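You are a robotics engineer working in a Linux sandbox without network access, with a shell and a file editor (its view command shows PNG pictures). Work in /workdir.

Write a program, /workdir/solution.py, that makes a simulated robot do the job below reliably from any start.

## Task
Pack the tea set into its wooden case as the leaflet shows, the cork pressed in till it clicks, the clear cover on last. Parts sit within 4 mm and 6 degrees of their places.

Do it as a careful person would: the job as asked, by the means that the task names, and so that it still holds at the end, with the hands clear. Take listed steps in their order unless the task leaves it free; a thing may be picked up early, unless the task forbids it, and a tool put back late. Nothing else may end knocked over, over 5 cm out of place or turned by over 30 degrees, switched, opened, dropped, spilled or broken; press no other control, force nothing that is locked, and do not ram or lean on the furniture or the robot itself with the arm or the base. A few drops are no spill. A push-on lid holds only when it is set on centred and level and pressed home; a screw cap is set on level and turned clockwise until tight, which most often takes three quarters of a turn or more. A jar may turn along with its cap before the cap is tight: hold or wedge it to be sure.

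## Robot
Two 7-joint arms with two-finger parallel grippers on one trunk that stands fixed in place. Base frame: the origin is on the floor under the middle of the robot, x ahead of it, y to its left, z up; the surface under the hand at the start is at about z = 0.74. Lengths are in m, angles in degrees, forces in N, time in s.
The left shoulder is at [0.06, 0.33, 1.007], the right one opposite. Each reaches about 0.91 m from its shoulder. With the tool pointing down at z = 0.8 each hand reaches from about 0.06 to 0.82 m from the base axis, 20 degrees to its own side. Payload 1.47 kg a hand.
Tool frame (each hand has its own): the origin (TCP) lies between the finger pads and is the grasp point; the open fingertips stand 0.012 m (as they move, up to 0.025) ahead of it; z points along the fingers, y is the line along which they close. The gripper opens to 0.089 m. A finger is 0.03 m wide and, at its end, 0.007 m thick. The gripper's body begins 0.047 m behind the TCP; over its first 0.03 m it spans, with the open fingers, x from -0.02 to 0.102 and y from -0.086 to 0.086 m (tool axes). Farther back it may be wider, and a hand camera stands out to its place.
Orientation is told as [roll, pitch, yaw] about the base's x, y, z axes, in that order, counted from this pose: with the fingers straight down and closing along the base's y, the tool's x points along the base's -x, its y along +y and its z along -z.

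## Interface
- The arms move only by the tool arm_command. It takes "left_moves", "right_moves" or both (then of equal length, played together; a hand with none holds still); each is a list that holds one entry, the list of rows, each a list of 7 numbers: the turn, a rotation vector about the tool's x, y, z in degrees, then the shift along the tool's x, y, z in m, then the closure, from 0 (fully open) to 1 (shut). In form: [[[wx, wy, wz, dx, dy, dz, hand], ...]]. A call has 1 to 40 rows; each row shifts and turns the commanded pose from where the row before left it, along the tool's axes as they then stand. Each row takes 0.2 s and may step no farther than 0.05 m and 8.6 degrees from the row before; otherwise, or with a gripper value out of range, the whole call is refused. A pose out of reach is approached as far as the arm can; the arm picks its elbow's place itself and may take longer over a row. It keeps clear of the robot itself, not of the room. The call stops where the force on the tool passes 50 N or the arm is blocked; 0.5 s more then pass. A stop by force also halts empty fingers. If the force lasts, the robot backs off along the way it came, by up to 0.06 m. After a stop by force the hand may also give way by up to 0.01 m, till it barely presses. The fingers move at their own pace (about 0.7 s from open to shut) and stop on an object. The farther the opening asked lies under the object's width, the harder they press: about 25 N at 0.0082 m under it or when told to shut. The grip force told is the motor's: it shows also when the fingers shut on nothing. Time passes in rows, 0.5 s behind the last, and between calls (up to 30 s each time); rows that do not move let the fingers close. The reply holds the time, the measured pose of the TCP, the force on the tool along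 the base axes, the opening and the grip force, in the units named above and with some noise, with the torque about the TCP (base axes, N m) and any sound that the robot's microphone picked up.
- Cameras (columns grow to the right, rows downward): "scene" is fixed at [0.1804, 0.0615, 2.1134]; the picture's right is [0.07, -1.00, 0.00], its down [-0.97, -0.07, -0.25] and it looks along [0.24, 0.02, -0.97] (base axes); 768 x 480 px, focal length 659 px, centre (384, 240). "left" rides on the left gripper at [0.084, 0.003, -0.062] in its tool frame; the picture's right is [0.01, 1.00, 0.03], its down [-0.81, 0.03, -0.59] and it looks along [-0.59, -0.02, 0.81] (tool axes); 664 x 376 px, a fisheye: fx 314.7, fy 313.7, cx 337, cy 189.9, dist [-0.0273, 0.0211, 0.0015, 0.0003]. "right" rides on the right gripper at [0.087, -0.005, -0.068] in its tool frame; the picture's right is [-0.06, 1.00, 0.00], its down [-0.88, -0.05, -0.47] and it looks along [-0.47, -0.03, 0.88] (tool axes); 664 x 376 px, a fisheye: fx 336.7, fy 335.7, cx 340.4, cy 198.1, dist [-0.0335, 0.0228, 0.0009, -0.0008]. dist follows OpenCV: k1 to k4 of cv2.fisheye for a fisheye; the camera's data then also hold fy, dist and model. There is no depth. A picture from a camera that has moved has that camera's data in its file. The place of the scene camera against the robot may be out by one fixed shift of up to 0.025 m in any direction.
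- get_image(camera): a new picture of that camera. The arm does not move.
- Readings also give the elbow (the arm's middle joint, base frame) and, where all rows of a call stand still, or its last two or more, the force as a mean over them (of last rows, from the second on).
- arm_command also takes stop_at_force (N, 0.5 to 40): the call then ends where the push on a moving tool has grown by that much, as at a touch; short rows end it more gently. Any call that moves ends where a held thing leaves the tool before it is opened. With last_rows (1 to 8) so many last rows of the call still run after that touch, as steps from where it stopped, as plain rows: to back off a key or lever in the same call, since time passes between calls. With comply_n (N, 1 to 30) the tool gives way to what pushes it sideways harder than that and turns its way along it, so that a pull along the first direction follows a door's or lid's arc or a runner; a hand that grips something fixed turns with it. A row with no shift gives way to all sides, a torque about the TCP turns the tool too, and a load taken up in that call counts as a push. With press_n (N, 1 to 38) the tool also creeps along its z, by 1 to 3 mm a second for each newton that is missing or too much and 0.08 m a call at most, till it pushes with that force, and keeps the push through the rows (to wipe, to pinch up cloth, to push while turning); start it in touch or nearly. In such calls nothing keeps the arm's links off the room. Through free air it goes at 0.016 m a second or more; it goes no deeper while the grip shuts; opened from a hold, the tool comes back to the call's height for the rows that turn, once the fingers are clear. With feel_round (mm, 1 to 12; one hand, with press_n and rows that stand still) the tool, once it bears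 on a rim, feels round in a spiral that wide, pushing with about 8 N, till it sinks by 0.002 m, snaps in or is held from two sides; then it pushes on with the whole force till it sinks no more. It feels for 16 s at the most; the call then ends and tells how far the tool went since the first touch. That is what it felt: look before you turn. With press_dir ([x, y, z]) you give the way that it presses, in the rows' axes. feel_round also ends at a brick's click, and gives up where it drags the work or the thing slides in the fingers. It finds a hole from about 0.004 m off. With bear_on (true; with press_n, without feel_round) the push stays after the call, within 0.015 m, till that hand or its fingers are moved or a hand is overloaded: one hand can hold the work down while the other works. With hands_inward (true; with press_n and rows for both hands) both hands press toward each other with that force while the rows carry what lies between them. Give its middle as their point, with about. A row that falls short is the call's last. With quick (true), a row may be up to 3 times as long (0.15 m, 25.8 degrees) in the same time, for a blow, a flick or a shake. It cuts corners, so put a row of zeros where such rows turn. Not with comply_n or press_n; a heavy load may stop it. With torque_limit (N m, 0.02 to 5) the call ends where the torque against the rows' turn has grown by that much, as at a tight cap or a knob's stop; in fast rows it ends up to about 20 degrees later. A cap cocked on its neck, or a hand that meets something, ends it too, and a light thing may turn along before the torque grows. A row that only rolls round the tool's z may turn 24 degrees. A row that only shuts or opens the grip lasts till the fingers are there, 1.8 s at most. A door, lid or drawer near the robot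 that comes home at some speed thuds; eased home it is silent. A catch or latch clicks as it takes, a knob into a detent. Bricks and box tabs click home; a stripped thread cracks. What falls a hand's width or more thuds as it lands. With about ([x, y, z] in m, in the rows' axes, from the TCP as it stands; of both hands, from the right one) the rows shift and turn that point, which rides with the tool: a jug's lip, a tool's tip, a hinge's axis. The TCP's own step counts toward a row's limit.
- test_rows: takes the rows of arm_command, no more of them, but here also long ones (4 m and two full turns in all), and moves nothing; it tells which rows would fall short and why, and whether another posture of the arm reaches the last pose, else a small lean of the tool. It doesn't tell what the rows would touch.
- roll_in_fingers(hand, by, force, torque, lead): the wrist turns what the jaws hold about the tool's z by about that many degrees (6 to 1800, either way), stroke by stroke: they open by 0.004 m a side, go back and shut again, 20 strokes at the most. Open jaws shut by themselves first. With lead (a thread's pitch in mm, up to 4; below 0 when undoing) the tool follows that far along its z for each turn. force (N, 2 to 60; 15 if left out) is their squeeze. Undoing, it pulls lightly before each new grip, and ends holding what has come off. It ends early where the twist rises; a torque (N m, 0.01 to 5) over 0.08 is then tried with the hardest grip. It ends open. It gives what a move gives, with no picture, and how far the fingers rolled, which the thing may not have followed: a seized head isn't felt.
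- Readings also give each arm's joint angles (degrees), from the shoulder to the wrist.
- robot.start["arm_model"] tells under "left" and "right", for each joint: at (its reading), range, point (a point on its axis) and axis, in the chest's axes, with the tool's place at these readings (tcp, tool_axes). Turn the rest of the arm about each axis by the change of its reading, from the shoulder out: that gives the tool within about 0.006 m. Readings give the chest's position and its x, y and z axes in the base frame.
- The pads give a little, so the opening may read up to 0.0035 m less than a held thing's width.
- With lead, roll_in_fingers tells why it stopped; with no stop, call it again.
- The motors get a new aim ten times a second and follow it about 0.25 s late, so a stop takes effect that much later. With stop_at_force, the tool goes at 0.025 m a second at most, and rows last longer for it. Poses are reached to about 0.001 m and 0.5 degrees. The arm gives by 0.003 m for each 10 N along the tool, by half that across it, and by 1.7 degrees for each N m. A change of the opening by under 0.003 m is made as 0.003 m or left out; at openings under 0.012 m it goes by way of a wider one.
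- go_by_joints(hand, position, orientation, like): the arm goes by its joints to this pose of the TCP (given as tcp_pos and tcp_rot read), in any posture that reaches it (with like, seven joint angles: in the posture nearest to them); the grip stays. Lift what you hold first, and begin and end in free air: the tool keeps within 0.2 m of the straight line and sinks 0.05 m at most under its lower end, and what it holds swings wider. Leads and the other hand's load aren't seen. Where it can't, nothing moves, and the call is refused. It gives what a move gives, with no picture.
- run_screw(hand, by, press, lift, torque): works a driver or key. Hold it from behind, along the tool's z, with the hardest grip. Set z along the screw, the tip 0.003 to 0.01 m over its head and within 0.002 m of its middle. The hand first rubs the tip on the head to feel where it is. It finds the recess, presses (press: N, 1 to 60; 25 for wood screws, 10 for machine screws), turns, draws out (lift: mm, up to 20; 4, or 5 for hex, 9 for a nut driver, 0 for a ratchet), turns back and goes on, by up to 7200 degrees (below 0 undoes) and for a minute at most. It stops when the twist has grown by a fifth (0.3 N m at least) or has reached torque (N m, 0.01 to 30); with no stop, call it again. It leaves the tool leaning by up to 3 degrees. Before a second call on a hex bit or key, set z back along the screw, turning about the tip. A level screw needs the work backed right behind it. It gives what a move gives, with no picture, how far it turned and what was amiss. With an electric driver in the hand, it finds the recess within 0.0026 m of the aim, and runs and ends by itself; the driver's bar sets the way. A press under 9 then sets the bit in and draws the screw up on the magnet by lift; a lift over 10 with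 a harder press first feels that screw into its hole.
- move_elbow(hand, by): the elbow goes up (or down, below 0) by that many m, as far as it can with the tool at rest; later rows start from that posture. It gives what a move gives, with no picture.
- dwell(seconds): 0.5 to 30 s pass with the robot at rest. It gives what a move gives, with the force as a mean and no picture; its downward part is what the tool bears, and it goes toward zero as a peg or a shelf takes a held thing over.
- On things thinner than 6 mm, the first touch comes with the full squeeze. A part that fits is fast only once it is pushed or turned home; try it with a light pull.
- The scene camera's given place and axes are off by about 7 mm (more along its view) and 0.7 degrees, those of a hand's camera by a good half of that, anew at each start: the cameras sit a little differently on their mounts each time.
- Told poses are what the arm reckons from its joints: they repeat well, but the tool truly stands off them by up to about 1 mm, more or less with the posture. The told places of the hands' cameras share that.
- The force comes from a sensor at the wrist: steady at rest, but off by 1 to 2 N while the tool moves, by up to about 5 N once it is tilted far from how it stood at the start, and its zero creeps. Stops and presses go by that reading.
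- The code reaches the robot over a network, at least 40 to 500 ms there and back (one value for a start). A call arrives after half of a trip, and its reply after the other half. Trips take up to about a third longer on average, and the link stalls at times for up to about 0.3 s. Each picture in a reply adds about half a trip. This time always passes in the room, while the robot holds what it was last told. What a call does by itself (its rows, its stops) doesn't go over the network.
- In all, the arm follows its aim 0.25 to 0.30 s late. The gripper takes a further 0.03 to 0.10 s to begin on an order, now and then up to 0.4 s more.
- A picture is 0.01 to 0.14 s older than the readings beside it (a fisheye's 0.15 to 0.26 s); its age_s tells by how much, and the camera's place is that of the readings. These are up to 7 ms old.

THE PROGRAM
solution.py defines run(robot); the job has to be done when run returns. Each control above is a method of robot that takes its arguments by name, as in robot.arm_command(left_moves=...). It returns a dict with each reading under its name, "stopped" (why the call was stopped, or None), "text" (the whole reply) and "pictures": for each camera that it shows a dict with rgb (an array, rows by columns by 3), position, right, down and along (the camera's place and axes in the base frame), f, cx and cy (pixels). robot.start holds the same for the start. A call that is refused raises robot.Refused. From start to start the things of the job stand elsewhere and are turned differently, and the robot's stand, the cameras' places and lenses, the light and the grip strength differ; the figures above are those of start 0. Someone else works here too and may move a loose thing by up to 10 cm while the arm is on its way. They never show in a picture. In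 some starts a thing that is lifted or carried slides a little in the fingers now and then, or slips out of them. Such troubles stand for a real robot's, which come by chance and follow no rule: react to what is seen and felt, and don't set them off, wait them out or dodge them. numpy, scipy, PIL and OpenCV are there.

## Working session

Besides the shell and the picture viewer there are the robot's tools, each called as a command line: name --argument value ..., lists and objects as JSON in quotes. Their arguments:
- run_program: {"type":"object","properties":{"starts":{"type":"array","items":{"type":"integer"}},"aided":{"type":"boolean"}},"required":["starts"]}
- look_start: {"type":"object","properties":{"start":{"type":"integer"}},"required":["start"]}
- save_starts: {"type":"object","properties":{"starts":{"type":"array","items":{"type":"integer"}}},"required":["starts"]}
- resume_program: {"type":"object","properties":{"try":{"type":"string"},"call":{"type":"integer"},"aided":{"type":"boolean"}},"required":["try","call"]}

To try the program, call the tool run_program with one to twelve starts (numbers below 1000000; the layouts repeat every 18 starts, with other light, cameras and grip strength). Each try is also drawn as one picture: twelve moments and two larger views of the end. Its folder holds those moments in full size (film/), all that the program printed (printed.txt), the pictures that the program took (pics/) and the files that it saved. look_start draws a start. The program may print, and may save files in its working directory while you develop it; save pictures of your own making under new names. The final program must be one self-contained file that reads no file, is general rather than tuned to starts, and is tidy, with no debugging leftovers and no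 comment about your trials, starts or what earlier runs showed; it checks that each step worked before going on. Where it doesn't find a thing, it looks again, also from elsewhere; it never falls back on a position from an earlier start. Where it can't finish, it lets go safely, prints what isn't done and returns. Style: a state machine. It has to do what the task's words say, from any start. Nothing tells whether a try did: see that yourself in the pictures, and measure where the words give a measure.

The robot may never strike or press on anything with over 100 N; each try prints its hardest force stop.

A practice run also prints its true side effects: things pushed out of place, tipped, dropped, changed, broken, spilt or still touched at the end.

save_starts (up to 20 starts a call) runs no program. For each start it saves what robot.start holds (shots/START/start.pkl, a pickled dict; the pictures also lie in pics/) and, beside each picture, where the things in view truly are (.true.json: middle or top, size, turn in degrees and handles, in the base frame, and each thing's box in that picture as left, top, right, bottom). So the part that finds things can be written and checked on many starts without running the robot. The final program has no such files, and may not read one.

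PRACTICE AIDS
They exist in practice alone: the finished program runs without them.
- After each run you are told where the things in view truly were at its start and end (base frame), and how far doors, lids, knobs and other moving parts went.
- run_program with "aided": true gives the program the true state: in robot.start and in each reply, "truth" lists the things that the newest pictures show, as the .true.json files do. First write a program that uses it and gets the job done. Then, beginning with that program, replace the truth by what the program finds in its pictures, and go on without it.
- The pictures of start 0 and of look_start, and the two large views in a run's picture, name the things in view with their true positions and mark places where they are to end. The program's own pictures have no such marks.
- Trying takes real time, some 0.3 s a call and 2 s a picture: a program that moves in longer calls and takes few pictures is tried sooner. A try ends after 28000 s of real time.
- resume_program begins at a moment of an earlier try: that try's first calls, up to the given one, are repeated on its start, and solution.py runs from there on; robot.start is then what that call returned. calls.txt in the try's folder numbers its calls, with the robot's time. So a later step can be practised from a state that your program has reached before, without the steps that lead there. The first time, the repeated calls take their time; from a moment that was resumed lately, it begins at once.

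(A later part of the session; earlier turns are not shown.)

```bash
cd /workdir; cat src/h_pack.py
```

```text
# ---------------------------------------------------------------- the state machine

@dataclass(eq=False)
class Step:
    kind: Kind
    seat: tuple             # in the case, seen from its label: x to the right, y to the back
    yaw: float = 0.0
    on: Kind = None         # the part that it is centred on
    entry: float = 0.0      # how far above its seat it can first touch something
    thing: Thing = None     # the part that was put there
    done: bool = False
    attempts: int = 0


def leaflet_steps():
    back, front = CELL / 2, -CELL / 2
    return [Step(LONG, (0, 0, FLOOR), entry=23),
            *(Step(SHORT, (side * CELL / 2, 0, FLOOR), 90, entry=28) for side in (1, -1)),
            Step(CADDY, (CELL, back, FLOOR)), Step(FROG, (0, back, FLOOR)), Step(MUG, (-CELL, back, FLOOR)),
            Step(CORK, (CELL, back, 52.5), on=CADDY, entry=8), Step(INFUSER, (-CELL, back, 24), on=MUG, entry=30),
            Step(LID, (-CELL, back, 58), on=INFUSER, entry=8),
            *(Step(CUP, (column * CELL, front, FLOOR)) for column in (0, 1, -1)),
            Step(COVER, (0, 0, FLOOR), entry=23)]


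class Packer:
    """Each state is a method that returns the next state, or raises Trouble to go to recover."""

    TABLE_GUESS, SURVEY_HEIGHT, HOVER = 0.74, 1.0, 0.06
    MOST_ATTEMPTS, MOST_SETBACKS, MOST_SURVEYS = 6, 16, 4
    NUDGES = (0, 0, 0.7, -0.7, 1.3, -1.3, 2, -2)    # mm to the side, for each try at a seat

    def __init__(self, robot):
        self.robot = robot
        self.hands = [Hand(robot, side) for side in ("left", "right")]
        self.steps = leaflet_steps()
        self.things, self.views = [], []
        self.case = self.table = None
        self.hand = self.watcher = None
        self.watcher_offset = np.zeros(3)
        self.step = self.part = self.grasp = None
        self.giver = None       # the grasp of a hand that holds the part out to the other
        self.origin = None      # where the part was taken from
        self.reviewed = False
        self.surveys = self.tries = self.setbacks = 0

    def run(self):
        state = self.survey
        while state:
            note("state", state.__name__, self.part.kind.name if self.part else "")
            try:
                state = state()
            except (Trouble, self.robot.Refused) as trouble:
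                note("TROUBLE", state.__name__, trouble)
                print(f"Setback in {state.__name__}: {trouble}.")
                self.setbacks += 1
                state = None if state == self.finish else self.recover
        missing = [step.kind.name for step in self.steps if not step.done]
        print("Not done: " + ", ".join(missing) + "." if missing else "The tea set is packed.")

    # ---- helpers

    @property
    def others(self):
        return [thing for thing in self.things if thing is not self.part]

    @property
    def packed(self):
        return [step.thing for step in self.steps if step.thing]

    @property
    def seating(self):
        """Whether the part is on its way to its seat."""
        return self.grasp.spot is None

    def missing(self):
        kinds = [step.kind for step in leaflet_steps()]
        for thing in self.things:
            if thing.kind in kinds:
                kinds.remove(thing.kind)
        return kinds

    def use(self, hand):
        for other in self.hands:
            if other is not hand:
                other.park()
        if hand.twist > 60 and hand.held is None:
            hand.park()
        self.hand, self.watcher = hand, None

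    def look_from(self, x, y, pitch):
        hand = self.hand
        direction, distance = hand.bearing(np.array([x, y]))
        distance = np.clip(distance, 0.3, 0.62 - 0.004 * pitch)
        position = transform(pose((*hand.shoulder[:2], self.SURVEY_HEIGHT), direction), (distance, 0, 0))
        hand.travel(hand.facing(position, pitch), self.SURVEY_HEIGHT)
        hand.play([hand.aim])
        return hand.look()

    def look_at(self, position):
        return [self.look_from(position[0], position[1] + aside, 10) for aside in (0.07, -0.07)]

    def move_over(self, goal):
        """Travels to the goal, as low as the things on the way allow."""
        hand, table = self.hand, self.case.position[2]
        points = hand_points(hand.opening)[::3]
        if hand.held is not None:
            points = np.r_[points, transform(scaled(hand.held, self.part.mm), self.part.kind.skin)]
        solids = [solid for thing in (self.things if hand.held is None else self.others) for solid in thing.solids()]
        lean = max(tilt_of(tool @ FINGERS_DOWN) for tool in (hand.aim, goal))
        for z in np.arange(table + 0.08 + min(lean, 90) * 2 * MM, table + 0.3, 0.01):
            swept = np.concatenate([transform(tool, points) for tool in hand.arc(goal, z)])
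            if swept[:, 2].min() > table + 0.066 and clearance(swept, solids) > 0.012:
                break
        hand.travel(goal, max(z, min(goal[2, 3], hand.aim[2, 3])))

    def seat_of(self, step):
        seat = self.case.pose @ pose(np.array(step.seat) * self.case.mm, step.yaw)
        for below in self.packed:
            if below.kind is step.on:
                seat[:2, 3] += (1 if step.kind is CORK else 0.6) * (below.position - seat[:3, 3])[:2]
        return seat

    def misfit(self, step):
        """How far the step's part is from its seat, as a share of what is allowed."""
        miss = step_between(self.seat_of(step), step.thing.pose)
        turn = abs(wrapped(miss[5], step.kind.period)) * (step.kind.period > 15)
        return max(length(miss[:2]) / (4 * MM), turn / 6)

    def place(self, spot):
        return self.seat_of(self.step) if spot is None else spot

    def plan(self, part, spot, limit=np.inf):
        grasp = plan_grasp(self.hands, part, self.place(spot), self.others, limit)
        return grasp and replace(grasp, spot=spot)

    def free_spots(self):
        """A few poses on the table, near both arms, where there is room for the part."""
        part = self.part
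        solids = [solid for thing in self.others for solid in thing.solids()]
        yaws = (0,) if part.kind.grip_turn == 15 else range(0, 180, 30)
        spots = [self.case.pose @ pose(shift, yaw) for yaw in yaws
                 for shift in block(np.arange(-0.3, 0.31, 0.02), np.arange(-0.26, 0.2, 0.02), (0,))]
        spots.sort(key=lambda spot: max(hand.bearing(spot[:3, 3])[1] for hand in self.hands))
        free = (spot for spot in spots
                if (transform(spot, 0.6 * part.mm * part.kind.corners)[:, :2] @ self.table[:, :2].T + self.table[:, 2]).max() < 0
                and clearance(transform(spot, part.mm * part.kind.skin), solids) > (0.015 if part.kind is COVER else 0.035))
        return list(islice(free, 4))

    def goal(self):
        """Where the part is to end."""
        return self.place(self.grasp.spot) @ pose(yaw=self.grasp.spin)

    def put_pose(self, height=0.0):
        """The tool's pose with the part at a height over its goal."""
        return raised(self.goal() @ pose((0, self.NUDGES[self.tries] * MM, 0)), height) @ inverse(self.hand.held)

    def above_place(self):
        return self.hand.tool[2, 3] - self.put_pose()[2, 3]

    def move_case(self, place):
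        """Takes note of the case's new place; what is packed in it goes along."""
        change = standing(place, self.case.position[2]) @ inverse(self.case.pose)
        for thing in [self.case] + self.packed:
            thing.pose = change @ thing.pose

    def follow_case(self, view):
        """Measures the case anew. Tells whether it is still about where it was."""
        place, found = measure(self.case, [view], self.things, (3, 3, 0.2, 0.03, 0.03, 0.7))
        if found.support > 0.8 and found.count > 60:
            self.move_case(place)
        note("target case", np.round(found.x * np.r_[[1000] * 3, 1, 1, 1], 1), round(found.support, 2), found.count)
        return found.support > 0.45

    def side_view(self):
        view = self.watcher.look()
        view.tool = shifted(view.tool, self.watcher_offset)
        return view

    def sight(self):
        """Measures the part's seat, and how the part sits in the fingers. Tells whether the seat is there."""
        part, hand, view = self.part, self.hand, self.hand.look()
        part.pose = view.tool @ hand.held
        if self.seating:
            if not self.follow_case(view):
                return False
            for below in [thing for thing in self.packed if thing.kind is self.step.on]:
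                place, found = measure(below, [view], self.things, (2, 2, 0.2, 0, 0, 0))
                if found.support > 0.75 and found.count > 25:
                    below.pose = standing(place, below.position[2])
                note("target", below.kind.name, np.round(found.x[:3] * 1000, 1), round(found.support, 2), found.count)
        others, stages = self.others, [([view], (2, 0.3, 1, 0.1, 3, 0.2))]
        if self.watcher:
            side = self.watcher.look()
            self.watcher_offset = arm_offset(side, view, part)
            side.tool = shifted(side.tool, self.watcher_offset)
            others.append(gripper(view.tool, view.opening))
            stages = [([side], (3, 0, 3, 0, 4, 0)), ([view, side], (1, 0.3, 0.5, 0.1, 0.5, 0.2))]
        for views, spread in stages:
            place, found = measure(part.bare() if self.watcher else part, views, others, spread, view.tool @ pose((0, 0, 0.015)))
            if found.support > GOOD_FIT:
                part.pose, hand.held = place, inverse(view.tool) @ place
            note("held", np.round(found.x * np.r_[[1000] * 3, 1, 1, 1], 1), round(found.support, 2), found.count)
        return True

    # ---- states

    def survey(self):
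        """Looks over the whole table with both hands, from other places each time."""
        self.views = views = []
        ahead, aside, _ = transform(pose(yaw=130 * self.surveys), (0.07 * bool(self.surveys), 0, 0))
        self.surveys += 1
        for hand in self.hands:
            self.use(hand)
            outward = np.sign(hand.shoulder[1])
            for x, y, pitch, opening in ((0.40, 0.22, 10, 1), (0.47, 0.35, 20, 0.02), (0.60, 0.30, 5, 1),
                                         (0.57, 0.06, 0, 1), (0.45, 0.04, 20, 0.02)):
                hand.set_opening(opening, wait=False)
                views.append(self.look_from(x + ahead, 0.12 + outward * (y + aside), pitch))
            if not self.things:
                calibrate_on_fingers(hand, blended([view for view in views if view.hand is hand]))
        return self.take_stock if self.things else self.calibrate

    def calibrate(self):
        views = self.views
        case = find_case(views, self.TABLE_GUESS)
        for hand in reversed(self.hands):
            self.use(hand)
            hand.set_opening(0.06, wait=False)
            direction, distance = hand.bearing(case.position)
            position = transform(pose((*hand.shoulder[:2], case.position[2] + 0.17), direction), (min(distance, 0.68), 0, 0))
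            for turn in (-40, -160, -280):
                hand.travel(pose(position, direction + turn) @ FINGERS_DOWN, position[2] + 0.02)
                views.append(hand.look())
        learn_colour("table", case.points(lathe((150, 0), (175, 0), (200, 0))), views)
        learn_colour("brown", case.points(lathe((20, FLOOR), (40, FLOOR))), views)
        blends = {hand: blended([view for view in views if view.hand is hand]) for hand in self.hands}
        found = calibrate_on_case(case, views, blends)
        note("case", round(found.support, 2), round(case.mm / MM, 3))
        if found.support < 0.6:
            raise Trouble("the case does not show clearly")
        self.case, self.things = case, [case] + find_leaflet(views, case)
        return self.take_stock

    def take_stock(self):
        case, views = self.case, self.views
        found = find_parts(self.missing(), Chart(views, case.position, (0.4, 0.65), 2.5 * MM), case, self.things)
        self.things += found
        dividers = [thing for thing in found if thing.kind in DIVIDERS]
        if len(dividers) > 1:
            middle = np.mean([thing.position for thing in dividers], axis=0)
            self.things.append(Thing(REST, pose((*middle[:2], case.position[2]), yaw_of(dividers[0].pose)), case.mm))
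        if not self.step:
            self.table = faces(np.concatenate([thing.points(thing.kind.corners)[:, :2] for thing in self.things]))
        for thing in found:
            if thing.kind is CADDY:
                learn_colour("red", thing.points(lathe((21, 45))), views)
            if thing.kind is LONG:
                learn_colour("tan", thing.points(block(range(-90, 91, 5), (0,), (24,))), views)
        note("found", len(self.things), hands={h.side: (h.mount, h.white, h.palette) for h in self.hands})
        return self.survey if self.missing() and self.surveys < 3 else self.choose

    def choose(self):
        """Picks the part and the grasp for the first step that is not done."""
        self.step = step = next((step for step in self.steps if not step.done), None)
        if not step or step.attempts >= self.MOST_ATTEMPTS or self.surveys > self.MOST_SURVEYS:
            return self.finish
        loose = [thing for thing in self.things if thing.kind is step.kind and thing not in self.packed]
        parts = [step.thing] if step.thing else [thing for thing in loose if thing.home is not None] or loose
        if not parts:
            return self.survey
        spot = None
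        if step.kind is COVER and not self.reviewed:
            if parts[0].upright and not overlap(parts[0], self.case):
                return self.review
            spot = parts[0].home
        step.attempts += 1
        plans = []
        for self.part in parts:
            grasp = self.plan(self.part, spot) if tilt_of(self.part.pose) < 70 else None
            plans.append((grasp.cost if grasp else np.inf, self.part, grasp))
        cost, self.part, self.grasp = min(plans, key=lambda plan: plan[0])
        note("plan", self.part.kind.name, round(cost, 1))
        return self.approach if cost < 12 else self.choose_stopover

    def choose_stopover(self):
        """Looks for a free spot on the table from which the part is easier to pack."""
        limit = self.grasp.cost if self.grasp else np.inf
        for spot in self.free_spots():
            first = self.plan(self.part, spot, limit)
            second = first and self.plan(replace(self.part, pose=spot), None, limit - first.cost)
            if second:
                self.grasp, limit = first, first.cost + second.cost
        note("stopover", limit, self.grasp and not self.seating)
        return self.approach if self.grasp else self.choose_handover

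    def choose_handover(self):
        """Plans how one hand lifts a part that has fallen over, and the other takes it from there."""
        for spot in [None] + self.free_spots() if tilt_of(self.part.pose) > 45 else []:
            self.grasp = plan_handover(self.hands, self.part, self.place(spot), self.others)
            if self.grasp:
                self.grasp.then.spot = spot
                return self.approach
        raise Trouble(f"no hand can bring the {self.part.kind.name} to its place")

    def approach(self):
        self.use(self.grasp.hand)
        self.hand.set_opening(self.grasp.opening, wait=False)
        self.move_over(backed(self.part.pose @ self.grasp.hold, self.HOVER))
        return self.locate

    def locate(self):
        """Measures the part from above, and again from just over it in case it was being moved."""
        part, hand, hold = self.part, self.hand, self.grasp.hold
        top = -transform(inverse(hold), part.kind.corners * part.mm)[:, 2].min()
        least, steady = (GOOD_FIT, 2 * MM) if part.upright else (FAIR_FIT, 4 * MM)
        for within in (8 * MM, steady):
            views, expected = [hand.look()], part.pose
            if part.kind is FROG and part.upright:
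                part.pose = facing_pose(part, views, self.others)
            place, found = measure_at_rest(part, views, self.others)
            moved = length((place - expected)[:3, 3])
            if found.support < least or moved > within:
                note("LOST", round(found.support, 2), found.count, round(moved / MM, 1))
                raise Trouble(f"the {part.kind.name} is not where it was")
            part.pose = place
            note("locate", round(found.support, 2), found.count, round(moved / MM, 1))
            if abs(yaw_of(inverse(expected) @ place)) > 8:
                return self.choose
            hand.go(hand.eased(backed(place @ hold, top + 0.026 + within))[0])
        return self.pick

    def search(self):
        """Looks for a part that someone has moved on the table."""
        part = self.part
        self.hand.set_opening(FULL_OPENING, wait=False)
        chart = Chart(self.look_at(part.position), part.position, (0.22, 0.22), 2.5 * MM)
        found = find_parts([part.kind], chart, self.case, self.others)
        note("SEARCH", len(found))
        if not found:
            return self.search_fallen
        part.pose = found[0].pose
        return self.choose

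    def search_fallen(self):
        """Looks from three sides for a part that may lie anywhere and any way up."""
        part, hand = self.part, self.hand
        hand.set_opening(FULL_OPENING, wait=False)
        position = np.r_[part.middle()[:2], self.case.position[2] + part.kind.height * part.mm + 0.13]
        solids, views = solids_near(self.others, position), []
        for roll in sorted((-120, 0, 120), reverse=bool(hand.roll > 0)):
            tool = pose(position, hand.bearing(position)[0] + roll - 180) @ FINGERS_DOWN
            free = clearance(transform(tool, hand_points(FULL_OPENING)), solids) > 0.02
            self.move_over(tool if free else at_height(tool, self.SURVEY_HEIGHT))
            views.append(hand.look())
        self.follow_case(views[-1])
        self.step.thing = None
        guesses = [guess for guess in (self.seat_of(self.step), part.home) if guess is not None]
        place = find_fallen(part.kind, Chart(views, position, (0.2, 0.2), 3 * MM), self.case, self.others, guesses)
        note("FALLEN", place is not None, round(find_fallen.fits[0][0], 2))
        if place is None:
            self.things, self.part = self.others, None
            return self.survey
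        part.pose = place
        note("check fallen")
        return self.choose

    def search_case(self):
        """Looks for the case after someone has moved it."""
        case = self.case
        self.use(self.hand)
        views = self.look_at(case.position)
        guess = find_case(views, case.position[2]).pose
        self.move_case(pose(guess[:3, 3], yaw_of(case.pose) + wrapped(yaw_of(inverse(case.pose) @ guess), 180)))
        place, found = measure(case, views, self.things, (6, 6, 0, 0, 0, 3))
        self.move_case(place)
        self.step.attempts += 1
        note("CASE SEARCH", found.support)
        if found.support < GOOD_FIT or self.step.attempts > self.MOST_ATTEMPTS:
            raise Trouble("the case does not show clearly")
        return self.carry

    def pick(self):
        """Grips the part and lifts it. Beside a fallen one, the fingers first feel for what it lies on."""
        part, hand, grasp = self.part, self.hand, self.grasp
        goal = hand.eased(part.pose @ grasp.hold)[0]
        if part.home is None:
            part.home = part.pose
        if hand.feel(backed(goal, 2 * MM if grasp.then else 0), 6, 5 * MM):
            raise Trouble(f"the fingers met something at the {part.kind.name}")
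        if grasp.then and hand.feel(backed(goal, -5 * MM), 3, 0.6 * MM):
            hand.go(backed(hand.aim, MM))
        hand.set_opening(0)
        note("grip", round(hand.opening / part.mm, 1), hand.force)
        if hand.opening < 2 * MM or abs(hand.opening - grasp.width) > 4.5 * MM:
            raise Trouble(f"the fingers missed the {part.kind.name}")
        hand.held, hand.clicked = as_gripped(hand.tool, part.pose, grasp.hold), False
        if self.giver:
            giver, self.giver = self.giver, None
            giver.hand.let_go(giver.opening, 2 * self.HOVER)
            self.origin = part.home
            self.use(hand)
            return self.carry
        self.origin, self.step.thing, self.reviewed = part.pose, None, False
        hand.go(hand.eased(raised(hand.aim, 0.03))[0], shift=0.01)
        return self.offer if grasp.then else self.carry

    def offer(self):
        """Holds a fallen part out to the other hand, which takes it the right way up."""
        giver, part = self.hand, self.part
        giver.travel(self.grasp.spot @ inverse(giver.held), self.SURVEY_HEIGHT)
        part.pose = giver.tool @ giver.held
        self.giver, self.grasp = self.grasp, self.grasp.then
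        self.hand = hand = self.grasp.hand
        hand.set_opening(self.grasp.opening, wait=False)
        hand.travel(backed(part.pose @ self.grasp.hold, 2.5 * self.HOVER), hand.aim[2, 3])
        hand.go(backed(part.pose @ self.grasp.hold, self.HOVER))
        return self.pick

    def carry(self):
        hand, part = self.hand, self.part
        self.tries = 0
        self.move_over(self.put_pose(part.kind.hover))
        part.pose = hand.tool @ hand.held
        if self.seating and part.kind in DIVIDERS:
            self.watcher = next(other for other in self.hands if other is not hand)
            self.watcher.set_opening(FULL_OPENING, wait=False)
            self.watcher.travel(lookout(self.watcher, hand, part, self.others), self.SURVEY_HEIGHT - 0.04)
        return self.aim

    def aim(self):
        hand = self.hand
        if not self.sight():
            return self.search_case
        if not self.seating:
            hand.go(hand.eased(self.put_pose(0.035))[0])
            return self.lower
        if self.part.kind is not COVER:
            hand.go(self.put_pose(max(self.step.entry, 28 * (not self.step.on)) * self.case.mm + 0.007))
            self.sight()
        if self.watcher:
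            return self.hook_in
        hand.go(self.put_pose(self.above_place() - 2 * MM))
        return self.lower

    def back_off(self):
        note("BLOCKED", round(self.above_place() / MM, 1))
        self.hand.go(raised(self.hand.aim, self.part.kind.hover - self.above_place()), shift=0.008)
        if self.tries + 1 == len(self.NUDGES):
            raise Trouble(f"the {self.part.kind.name} does not go in")
        self.tries += 1
        return self.aim

    def hook_in(self):
        """Dips the divider's near end into its slot and draws it up to the wall, so the far end clears.

        Where an end meets a rib, it is tried a little to either side. Lengths are in mm.
        """
        hand, mm = self.hand, self.case.mm
        half = self.part.kind.halves[0] * mm
        sense = np.sign(hand.held[0, 0])
        corner = hand.held @ pose((sense * half, 0, 0), 90 - 90 * sense)

        def reach(along, near_aside, height, far_aside, far_rise, pace):
            swing, slope = np.degrees(np.array((far_aside, far_rise)) * MM / (2 * half))
            goal = (self.put_pose((WALL_TOP - FLOOR) * mm) @ corner
                    @ pose(np.array((along, near_aside, height)) * MM, swing, slope) @ inverse(corner))
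            return not note_hook(hand.feel(goal, 2, pace * MM), goal, hand)

        for near in (0, 0.8, -0.8):
            if reach(-1, near, 2, 0, 7, pace=2) and reach(-1, near, -4.5, 0, 7, pace=0.6):
                for along, far in ((1.5, 0), (2, 1.1), (2.5, -1.1)):
                    reach(along, near, -4.5, far, 7, pace=1)
                    if reach(along, near, -7, far, 0, pace=0.35):
                        return self.lower
                break
        return self.back_off

    def lower(self):
        hand = self.hand
        entry = self.step.entry * self.case.mm * self.seating
        touched = False
        for height, shift in ((entry + 3 * MM, 5 * MM), (entry - 6 * MM, MM), (3 * MM, 2 * MM), (-4 * MM, 0.8 * MM)):
            if not touched and -5 * MM < height < self.above_place():
                touched = hand.feel(at_height(hand.aim, self.put_pose(height)[2, 3]), 4, shift)
                note("lower", touched, np.round(step_between(self.put_pose(), hand.tool) * np.r_[[1000] * 3, 1, 1, 1], 1), hand.force)
        return self.back_off if self.above_place() > (4 if entry else 10) * MM else self.release

    def release(self):
        self.part.pose = self.goal()
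        self.hand.let_go(self.grasp.loose, self.HOVER)
        return self.check

    def check(self):
        """Measures where the part came to stand. One that is too far off is taken up again."""
        step, part, views = self.step, self.part, [self.hand.look()]
        if self.seating:
            self.follow_case(views[0])
        if self.watcher:
            views.append(self.side_view())
        part.pose = self.goal()
        place, found = measure_at_rest(part, views, self.others)
        if found.support < GOOD_FIT:
            raise Trouble(f"the {part.kind.name} does not stand where it was put")
        part.pose = place
        note("check", np.round(found.x * np.r_[[1000] * 3, 1, 1, 1], 1), round(found.support, 2), found.count)
        if self.seating:
            step.thing = part
            guided = part.kind in DIVIDERS or part.kind is COVER
            if self.misfit(step) < (0.85 if guided or step.attempts > 2 else 0.55):
                if part.kind is CORK:
                    return self.press
                step.done = True
            else:
                note("MISFIT", self.misfit(step))
        return self.choose

    def press(self):
        """Pushes the cork home with the shut fingers, until it is heard to click."""
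        hand, cork = self.hand, self.part
        top = pose(cork.points((0, 0, CORK.height)), yaw_of(hand.aim @ FINGERS_DOWN)) @ FINGERS_DOWN
        over = hand.eased(raised(top, fingertip(0) + 8 * MM))[0]
        hand.set_opening(0)
        hand.go(over, shift=0.02)
        if not hand.feel(raised(over, -15 * MM), 4, 2 * MM):
            raise Trouble("the cork is not under the fingers")
        hand.push(40)
        note("pushed", np.round(hand.tool[:3, 3] / MM, 1), hand.force, hand.clicked)
        hand.go(hand.eased(raised(over, 0.04))[0], shift=0.01)
        self.step.done = hand.clicked
        return self.choose

    def review(self):
        """Before the cover goes on, checks that everything still sits in its place."""
        self.part = None
        self.use(min(self.hands, key=lambda hand: hand.bearing(self.case.position)[1] - 0.2 * (hand is self.hand)))
        self.hand.set_opening(FULL_OPENING, wait=False)
        views = []
        for x in (-50, 50):
            self.move_over(self.hand.facing(self.case.points((x, 10, 160))))
            views.append(self.hand.look())
        self.follow_case(views[-1])
        for step in self.steps[:-1]:
            place, found = measure_at_rest(step.thing, views, self.things)
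            if found.support > GOOD_FIT and found.count > 30:
                step.thing.pose = place
            step.done = found.support > 0.3 and (step.kind is CORK or self.misfit(step) < 0.9)
            note("review", step.kind.name, round(found.support, 2), found.count, round(self.misfit(step), 2), "" if step.done else "UNDONE")
        self.reviewed = True
        return self.choose

    def recover(self):
        """After a setback: puts back what the hand holds, or draws back and looks again."""
        if self.giver:
            taker, self.grasp, self.hand, self.giver = self.grasp, self.giver, self.giver.hand, None
            taker.hand.let_go(taker.opening, 2 * self.HOVER)
        hand, part = self.hand, self.part
        if self.setbacks > self.MOST_SETBACKS or self.surveys > self.MOST_SURVEYS:
            return self.finish
        if not part:
            return self.survey
        if hand.held is not None:
            self.use(hand)
            self.grasp = replace(self.grasp, spot=self.origin, spin=0)
            return self.carry
        shut = hand.closure == 1
        if shut:
            part.pose = pose((*hand.tool[:2, 3], self.case.position[2]))
        hand.let_go(hand.opening + 12 * MM * shut, self.HOVER)
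        self.use(hand)
        return self.search if part.home is None else self.search_fallen

    def finish(self):
        hand = self.hand
        if hand.held is not None:
            hand.held = None
            hand.feel(at_height(hand.aim, self.case.position[2]), 4, 3 * MM)
            hand.let_go(self.grasp.loose, self.HOVER)
        self.use(hand)
        hand.park()


def run(robot):
    Packer(robot).run()
```

```bash
cd /workdir; cat src/a_head.py src/b_shapes.py
```

```text
"""Packs the tea set into its wooden case, step by step as the leaflet shows.

The hand cameras are calibrated on the fingers and on the case. Parts are found by colour and
shape, then measured by fitting their outlines. A state machine (Packer) takes each part through
locate, pick, carry, set down and check, and goes back a state where a check fails.

Poses are 4 x 4 matrices in the base frame. A part's origin is the middle of its underside.
Shapes are given in mm for a case 230 mm long; the set's real scale is measured.
"""
from contextlib import suppress
from copy import copy
from dataclasses import dataclass, replace
from functools import cached_property
from itertools import islice, product

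import cv2
import numpy as np
from scipy.ndimage import gaussian_filter1d, grey_opening, map_coordinates
from scipy.spatial import ConvexHull
from scipy.spatial.transform import Rotation

MM = 0.001
UP = np.array([0.0, 0.0, 1.0])
FINGERS_DOWN = np.diag([-1.0, 1.0, -1.0, 1.0])


# ---------------------------------------------------------------- geometry

def pose(position=(0, 0, 0), yaw=0.0, pitch=0.0, roll=0.0):
    matrix = np.eye(4)
    matrix[:3, :3] = Rotation.from_euler("xyz", [roll, pitch, yaw], degrees=True).as_matrix()
    matrix[:3, 3] = position
    return matrix


def motion(step):
    """The pose for a shift (m) and a rotation vector (degrees)."""
    matrix = np.eye(4)
    matrix[:3, :3] = cv2.Rodrigues(np.radians(np.asarray(step[3:6], float)))[0]
    matrix[:3, 3] = step[:3]
    return matrix


def step_between(start, goal):
    """The shift and rotation vector, in the axes of start, that lead to goal."""
    relative = inverse(start) @ goal
    return np.r_[relative[:3, 3], Rotation.from_matrix(relative[:3, :3]).as_rotvec(degrees=True)]


def inverse(matrix):
    return np.linalg.inv(matrix)


def transform(matrix, points):
    return np.asarray(points) @ matrix[:3, :3].T + matrix[:3, 3]


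def shifted(matrix, shift):
    moved = matrix.copy()
    moved[:3, 3] += shift
    return moved


def raised(matrix, height):
    return shifted(matrix, UP * height)


def backed(tool, distance):
    return tool @ pose((0, 0, -distance))


def at_height(matrix, z):
    return raised(matrix, z - matrix[2, 3])


def scaled(matrix, factor):
    return matrix @ np.diag([factor, factor, factor, 1.0])


def yaw_of(matrix):
    return np.degrees(np.arctan2(matrix[1, 0] - matrix[0, 1], matrix[0, 0] + matrix[1, 1]))


def tilt_of(matrix):
    return np.degrees(np.arccos(np.clip(matrix[2, 2], -1, 1)))


def wrapped(angle, period=360.0):
    return (angle + period / 2) % period - period / 2


def length(vectors):
    return np.linalg.norm(vectors, axis=-1)


def unit(vectors):
    return vectors / (length(vectors)[..., None] + 1e-12)


def block(xs, ys, zs):
    return np.array(list(product(xs, ys, zs)), float)


def slab(half_x, half_y, bottom, top):
    return block((-half_x, half_x), (-half_y, half_y), (bottom, top))


def lathe(*profile, sides=48):
    """The corners of a round solid with the given (radius, height) profile."""
    angles = np.linspace(0, 2 * np.pi, sides, endpoint=False)
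    return np.concatenate([np.c_[r * np.cos(angles), r * np.sin(angles), np.full(sides, z)]
                           for r, z in profile])


def balls(*spheres):
    """The corners of the convex solid that wraps the spheres, each given as (x, y, z, radius)."""
    angles = np.radians(np.arange(-80, 81, 20))
    globe = lathe(*zip(np.cos(angles), np.sin(angles)), sides=16)
    return np.concatenate([centre + radius * globe for *centre, radius in spheres])


def mirrored(*solids):
    return [solid * (side, 1, 1) for solid in solids for side in (1, -1)]


def faces(solid):
    """The planes that bound a convex solid, as rows (normal, offset), negative inside."""
    return np.unique(ConvexHull(solid).equations.round(6), axis=0)


def placed_faces(planes, matrix, scale=1.0):
    normals = planes[:, :3] @ matrix[:3, :3].T
    return np.c_[normals, planes[:, 3] * scale - normals @ matrix[:3, 3]]


def clearance(points, solids):
    """How far the nearest of the points stays outside the solids (given by their faces)."""
    return min(((points @ s[:, :3].T + s[:, 3]).max(axis=1).min() for s in solids), default=1.0)


# ---------------------------------------------------------------- the parts and the gripper

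@dataclass(eq=False)
class Outline:
    """Convex solids of one colour whose common silhouette is looked for.

    Without a colour, it is the near lip of a mouth: an edge with a darker inside.
    """
    colour: str
    solids: list
    where: callable = None  # tells from x, y and z which of its points are of use


@dataclass(eq=False)
class Kind:
    name: str
    outlines: list
    bulk: list              # convex solids that block the view and the hand
    width: float = 0.0      # between the pads
    grips: tuple = ()       # (offset toward the camera, height of the fingertips, cost)
    period: int = 15        # the turn after which it looks the same
    grip_turn: int = 15     # the turn between the ways to grip it
    hover: float = 0.06     # how high over its seat (m) it is brought in
    waist: tuple = ()       # the height and width at which it is lifted when it has fallen over
    all_round: list = None  # its outlines from any side, where they differ
    opaque: list = None     # what blocks the view, where that is not its bulk

    @cached_property
    def faces(self):
        return [faces(solid) for solid in self.bulk]

    @cached_property
    def screens(self):
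        return self.faces if self.opaque is None else [faces(solid) for solid in self.opaque]

    @cached_property
    def corners(self):
        return np.concatenate(self.bulk)

    @cached_property
    def skin(self):
        """Points on its surface, close enough together to test for room."""
        if self.grip_turn == 15:
            return self.corners
        return block(*(np.linspace(-half, half, int(half / 12) + 2) for half in self.halves), (0, self.height / 2))

    @cached_property
    def height(self):
        return self.corners[:, 2].max()

    @cached_property
    def halves(self):
        return self.corners[:, :2].max(axis=0)

    @cached_property
    def radius(self):
        return length(self.corners[:, :2]).max()

    @property
    def colour(self):
        return self.outlines[0].colour


def pot(name, colour, profile, mouth, fingertips):
    outlines = [Outline(colour, [lathe(*profile)], lambda x, y, z: z > 20), Outline("", [lathe(mouth)]),
                Outline("bark", [lathe(*profile)], lambda x, y, z: z < 7)]
    radii, heights = zip(*profile)
    return Kind(name, outlines, [lathe(*profile, sides=16)], 2 * max(radii), ((0, fingertips, 0),),
                waist=(11, 2 * np.interp(23, heights, radii)))


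def divider(name, half, teeth, spine, offsets):
    """A plate whose spine (bottom, top) runs through; between its teeth (from, to) lie the notches."""
    grips = tuple((offset, fingertips, cost + extra)
                  for offset, cost in offsets for fingertips, extra in ((11, 0), (17.5, 1)))
    plate = [np.r_[slab(half, 2.5, 0.6, 27.4), slab(half - 0.6, 2.5, 0, 28)]]
    outlines = [Outline("tan", plate, lambda x, y, z: (z > 10) | (abs(x) > half - 1)),
                Outline("tan", [slab(half, 2.5, 28, 28)])]
    notched = [slab(half, 2.5, *spine)] + [block(tooth, (-2.5, 2.5), (0.1, 27.9)) for tooth in teeth]
    return Kind(name, outlines, plate, 5, grips, 180, 180, waist=(14, 28), all_round=[Outline("tan", notched)])


def frog_figure():
    """The frog on its stump, facing -y."""
    rump, belly, eye = (0.7, 10.6, 41.3, 4.8), (2.6, 0.6, 44.7, 5.5), (3.6, -7.7, 52.7, 2.8)
    head, snout = (1.7, -7.4, 49.6, 4.5), (0, -13.7, 52.4, 2.4)
    shoulder, elbow, wrist = (5.1, -4.1, 45.2, 2.9), (10.6, -3.6, 40.9, 1.6), (10.5, -9.5, 37.6, 1.3)
    hip, knee = (3.3, 10.9, 40.4, 3.9), (11.1, 3.4, 43.6, 2.5)
    heel, toes = (9.5, 14.4, 37.7, 0.6), (15.2, 5.4, 36.9, 1.2)
    trunk = [np.concatenate(mirrored(balls(*ends))) for ends in ((rump, belly), (belly, head), (head, snout))]
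    limbs = [balls(*ends) for ends in ((shoulder, elbow), (elbow, wrist), (hip, knee), (knee, heel), (heel, toes))]
    return trunk + mirrored(balls(eye), *limbs)


FLOOR, WALL_TOP, CELL = 8.5, 31.0, 67.0
GROOVE = 6.0                # how high the dividers stand in their rest
CASE = Kind("case", [Outline("bark", [slab(114.6, 81.1, 0.4, 8.4), slab(104.7, 71.2, FLOOR, 30.6)])],
            [slab(115, 81.5, 0, FLOOR)]
            + [block((-105, 105), (64.5 * s, 71.5 * s), (FLOOR, WALL_TOP)) for s in (1, -1)]
            + [block((98 * s, 105 * s), (-71.5, 71.5), (FLOOR, WALL_TOP)) for s in (1, -1)], period=180)
LONG = divider("long divider", 97.5, ((-97.5, -37), (-30, 30), (37, 97.5)), (0, 13.5),
               ((24, 0), (50, 2), (72, 4), (82, 5), (90, 6)))
SHORT = divider("short divider", 64, ((-64, -3.5), (3.5, 64)), (14.5, 28), ((26, 0), (38, 1), (52, 4)))
DIVIDERS = (LONG, SHORT)
MUG = pot("mug", "grey", ((21, 0), (25, 2.2), (26.5, 7), (27, 14), (27.2, 30), (27.2, 44), (25.8, 46)), (23.2, 45.3), 31)
CADDY = pot("caddy", "red", ((18.5, 0), (22, 2.3), (23.4, 7), (23.8, 14), (24, 30), (24, 48), (22.7, 50)), (20, 49.3), 32)
CUP = pot("cup", "blue", ((13.3, 0), (18, 6), (22.2, 17), (24.3, 31), (24.7, 39), (23.3, 41.1)), (20.8, 40.5), 30)
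FROG = Kind("frog", [Outline("bark", [lathe((16.8, 1.3), (16.8, 33))], lambda x, y, z: z < 28),
                     Outline("green", frog_figure())],
            [lathe((17, 0), (17, 55), sides=16)], 33.5, ((0, 19, 0),), 360, waist=(0, 33.5))
CORK = Kind("cork", [Outline("wood", [lathe((22.85, 8), (22.85, 21))], lambda x, y, z: z < 20.9),
                     Outline("wood", [lathe((22.85, 21))])],
            [lathe((23, 8), (23, 22), sides=16), lathe((18, 0), (18, 8), sides=16)], 46, ((0, 10.5, 0),), waist=(13, 46),
            all_round=[Outline("wood", [lathe((22.85, 8), (22.85, 21)), lathe((18, 0), (18, 8))]),
                       Outline("wood", [lathe((22.85, 21))]), Outline("wood", [lathe((18, 0))])])
INFUSER = Kind("infuser", [Outline("grey", [lathe((26.25, 39.9))]), Outline("", [lathe((19.4, 40.2))])],
               [lathe((26.2, 30), (26.2, 40), sides=16), lathe((17, 0), (19, 30), sides=16)],
               52.5, ((0, 31, 0),), waist=(11, 39),
               all_round=[Outline("grey", [lathe((26.2, 31), (26.2, 40)), lathe((18, 0), (20, 31))]),
                          Outline("", [lathe((19.4, 40.2))]), Outline("grey", [lathe((18, 0))])])
LID_BODY = [lathe((25.7, 8.2), (25.7, 11.2), (8, 16)), lathe((7, 15), (7, 24)), lathe((7, 23), (9, 26), (9, 29), (5, 31))]
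LID = Kind("lid", [Outline("grey", LID_BODY)],
           [lathe((16, 0), (26, 8), (26, 11), (8, 16), sides=16), lathe((8, 16), (9, 31), sides=16)],
           17, ((0, 18, 0),), waist=(9.5, 51.4),
           all_round=[Outline("grey", LID_BODY), Outline("grey", [lathe((9, 28))]), Outline("bark", [lathe((17, 0))])])
COVER_FRAME = [bar for z, side in product(((0, 3), (88, 91)), (1, -1))
               for bar in (block((107 * side, 110 * side), (-77, 77), z), block((-110, 110), (74 * side, 77 * side), z))]
COVER = Kind("cover", [Outline("wood", [slab(110.2, 76.7, 88, 91)]), Outline("wood", [slab(34, 7.5, 91, 113)])],
             [slab(110.2, 76.7, 0, 91), slab(35, 7.5, 91, 113)], 16, ((0, 94, 0),), 180, 180, 0.11,
             opaque=COVER_FRAME + [slab(36, 8.5, 91, 114)])
REST = Kind("divider rest", [], [slab(62, 70, 0, 13)], opaque=[])
LEAFLET = Kind("leaflet", [], [np.r_[block((-225, 225), (-10, 200), (0,)), block((-225, 225), (175, 200), (275,))]],
               opaque=[])

FULL_OPENING = 0.0888


def fingertip(opening):
    """How far the fingertips stand ahead of the TCP: the fingers swing on links of 55 mm."""
    return np.sqrt(0.055 ** 2 - (opening / 2 - 0.009) ** 2) - 0.030


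def rounded_plate(half, radius, ys, end):
    angles = np.linspace(0, np.pi / 2, 5)
    edge = [(half - radius * (1 - np.cos(a)), end - radius * (1 - np.sin(a))) for a in angles] + [(half, -40)]
    return np.array([(side * x, y, z) for x, z in edge for side in (1, -1) for y in ys])


# One finger, in mm from the middle of its tip's inner edge.
FINGER = [rounded_plate(15.7, 4.8, (2.15, 6.9), 0), rounded_plate(15.0, 4.1, (0, 2.15), -1.7),
          block((-10, 10), (6.9, 13.9), (-40, -14.3))]
KNUCKLE = np.r_[block((-20, 20), (1, 16), (-31,)), block((-20, 20), (-25, 44), (-62, -90))]
CAMERA_BODY = block((0.02, 0.06, 0.112), (-0.025, 0, 0.025), (-0.045, -0.09))
WRIST = lathe((0.04, -0.11), (0.045, -0.18), (0.05, -0.25), sides=8)


def both_fingers(solids, opening):
    """Solids of one finger, for both fingers in the tool frame."""
    root = np.array([0, opening / 2, fingertip(opening)])
    return [(solid * MM + root) * (1, side, 1) for side in (1, -1) for solid in solids]


def hand_points(opening):
    """Points on the surface of the gripper in the tool frame, to test for room."""
    across = np.linspace(-1, 1, 9)
    finger = [block(15.5 * across, (0, 3.5, 7), (0, -7, -14, -24)), block(10 * across, (10.5, 14), (-13, -22, -31)),
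              block(20 * across[::2], (18,), (-33,)), block(20 * across[::2], (31,), (-48,)),
              block(20 * across[::2], (44,), (-60, -90))]
    return np.concatenate(both_fingers(finger, opening) + [CAMERA_BODY, WRIST])


@dataclass(eq=False)
class Thing:
    kind: Kind
    pose: np.ndarray
    mm: float               # the length of one of its shape's millimetres
    home: np.ndarray = None  # where it stood when the fingers first went for it

    @property
    def position(self):
        return self.pose[:3, 3]

    @property
    def upright(self):
        return tilt_of(self.pose) < 0.01

    def points(self, points):
        return transform(self.pose, np.asarray(points, float) * self.mm)

    def bare(self):
        """The thing with its whole silhouette as its only outline."""
        return replace(self, kind=replace(self.kind, outlines=[Outline(self.kind.colour, self.kind.bulk)]))

    def middle(self):
        return self.points((0, 0, self.kind.height / 2))

    def all_round(self):
        """The thing with the outlines that hold from any side."""
        return replace(self, kind=replace(self.kind, outlines=self.kind.all_round or self.kind.outlines))

    def solids(self):
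        return [placed_faces(planes, self.pose, self.mm) for planes in self.kind.faces]

    def screens(self):
        return [placed_faces(planes, self.pose, self.mm) for planes in self.kind.screens]
```

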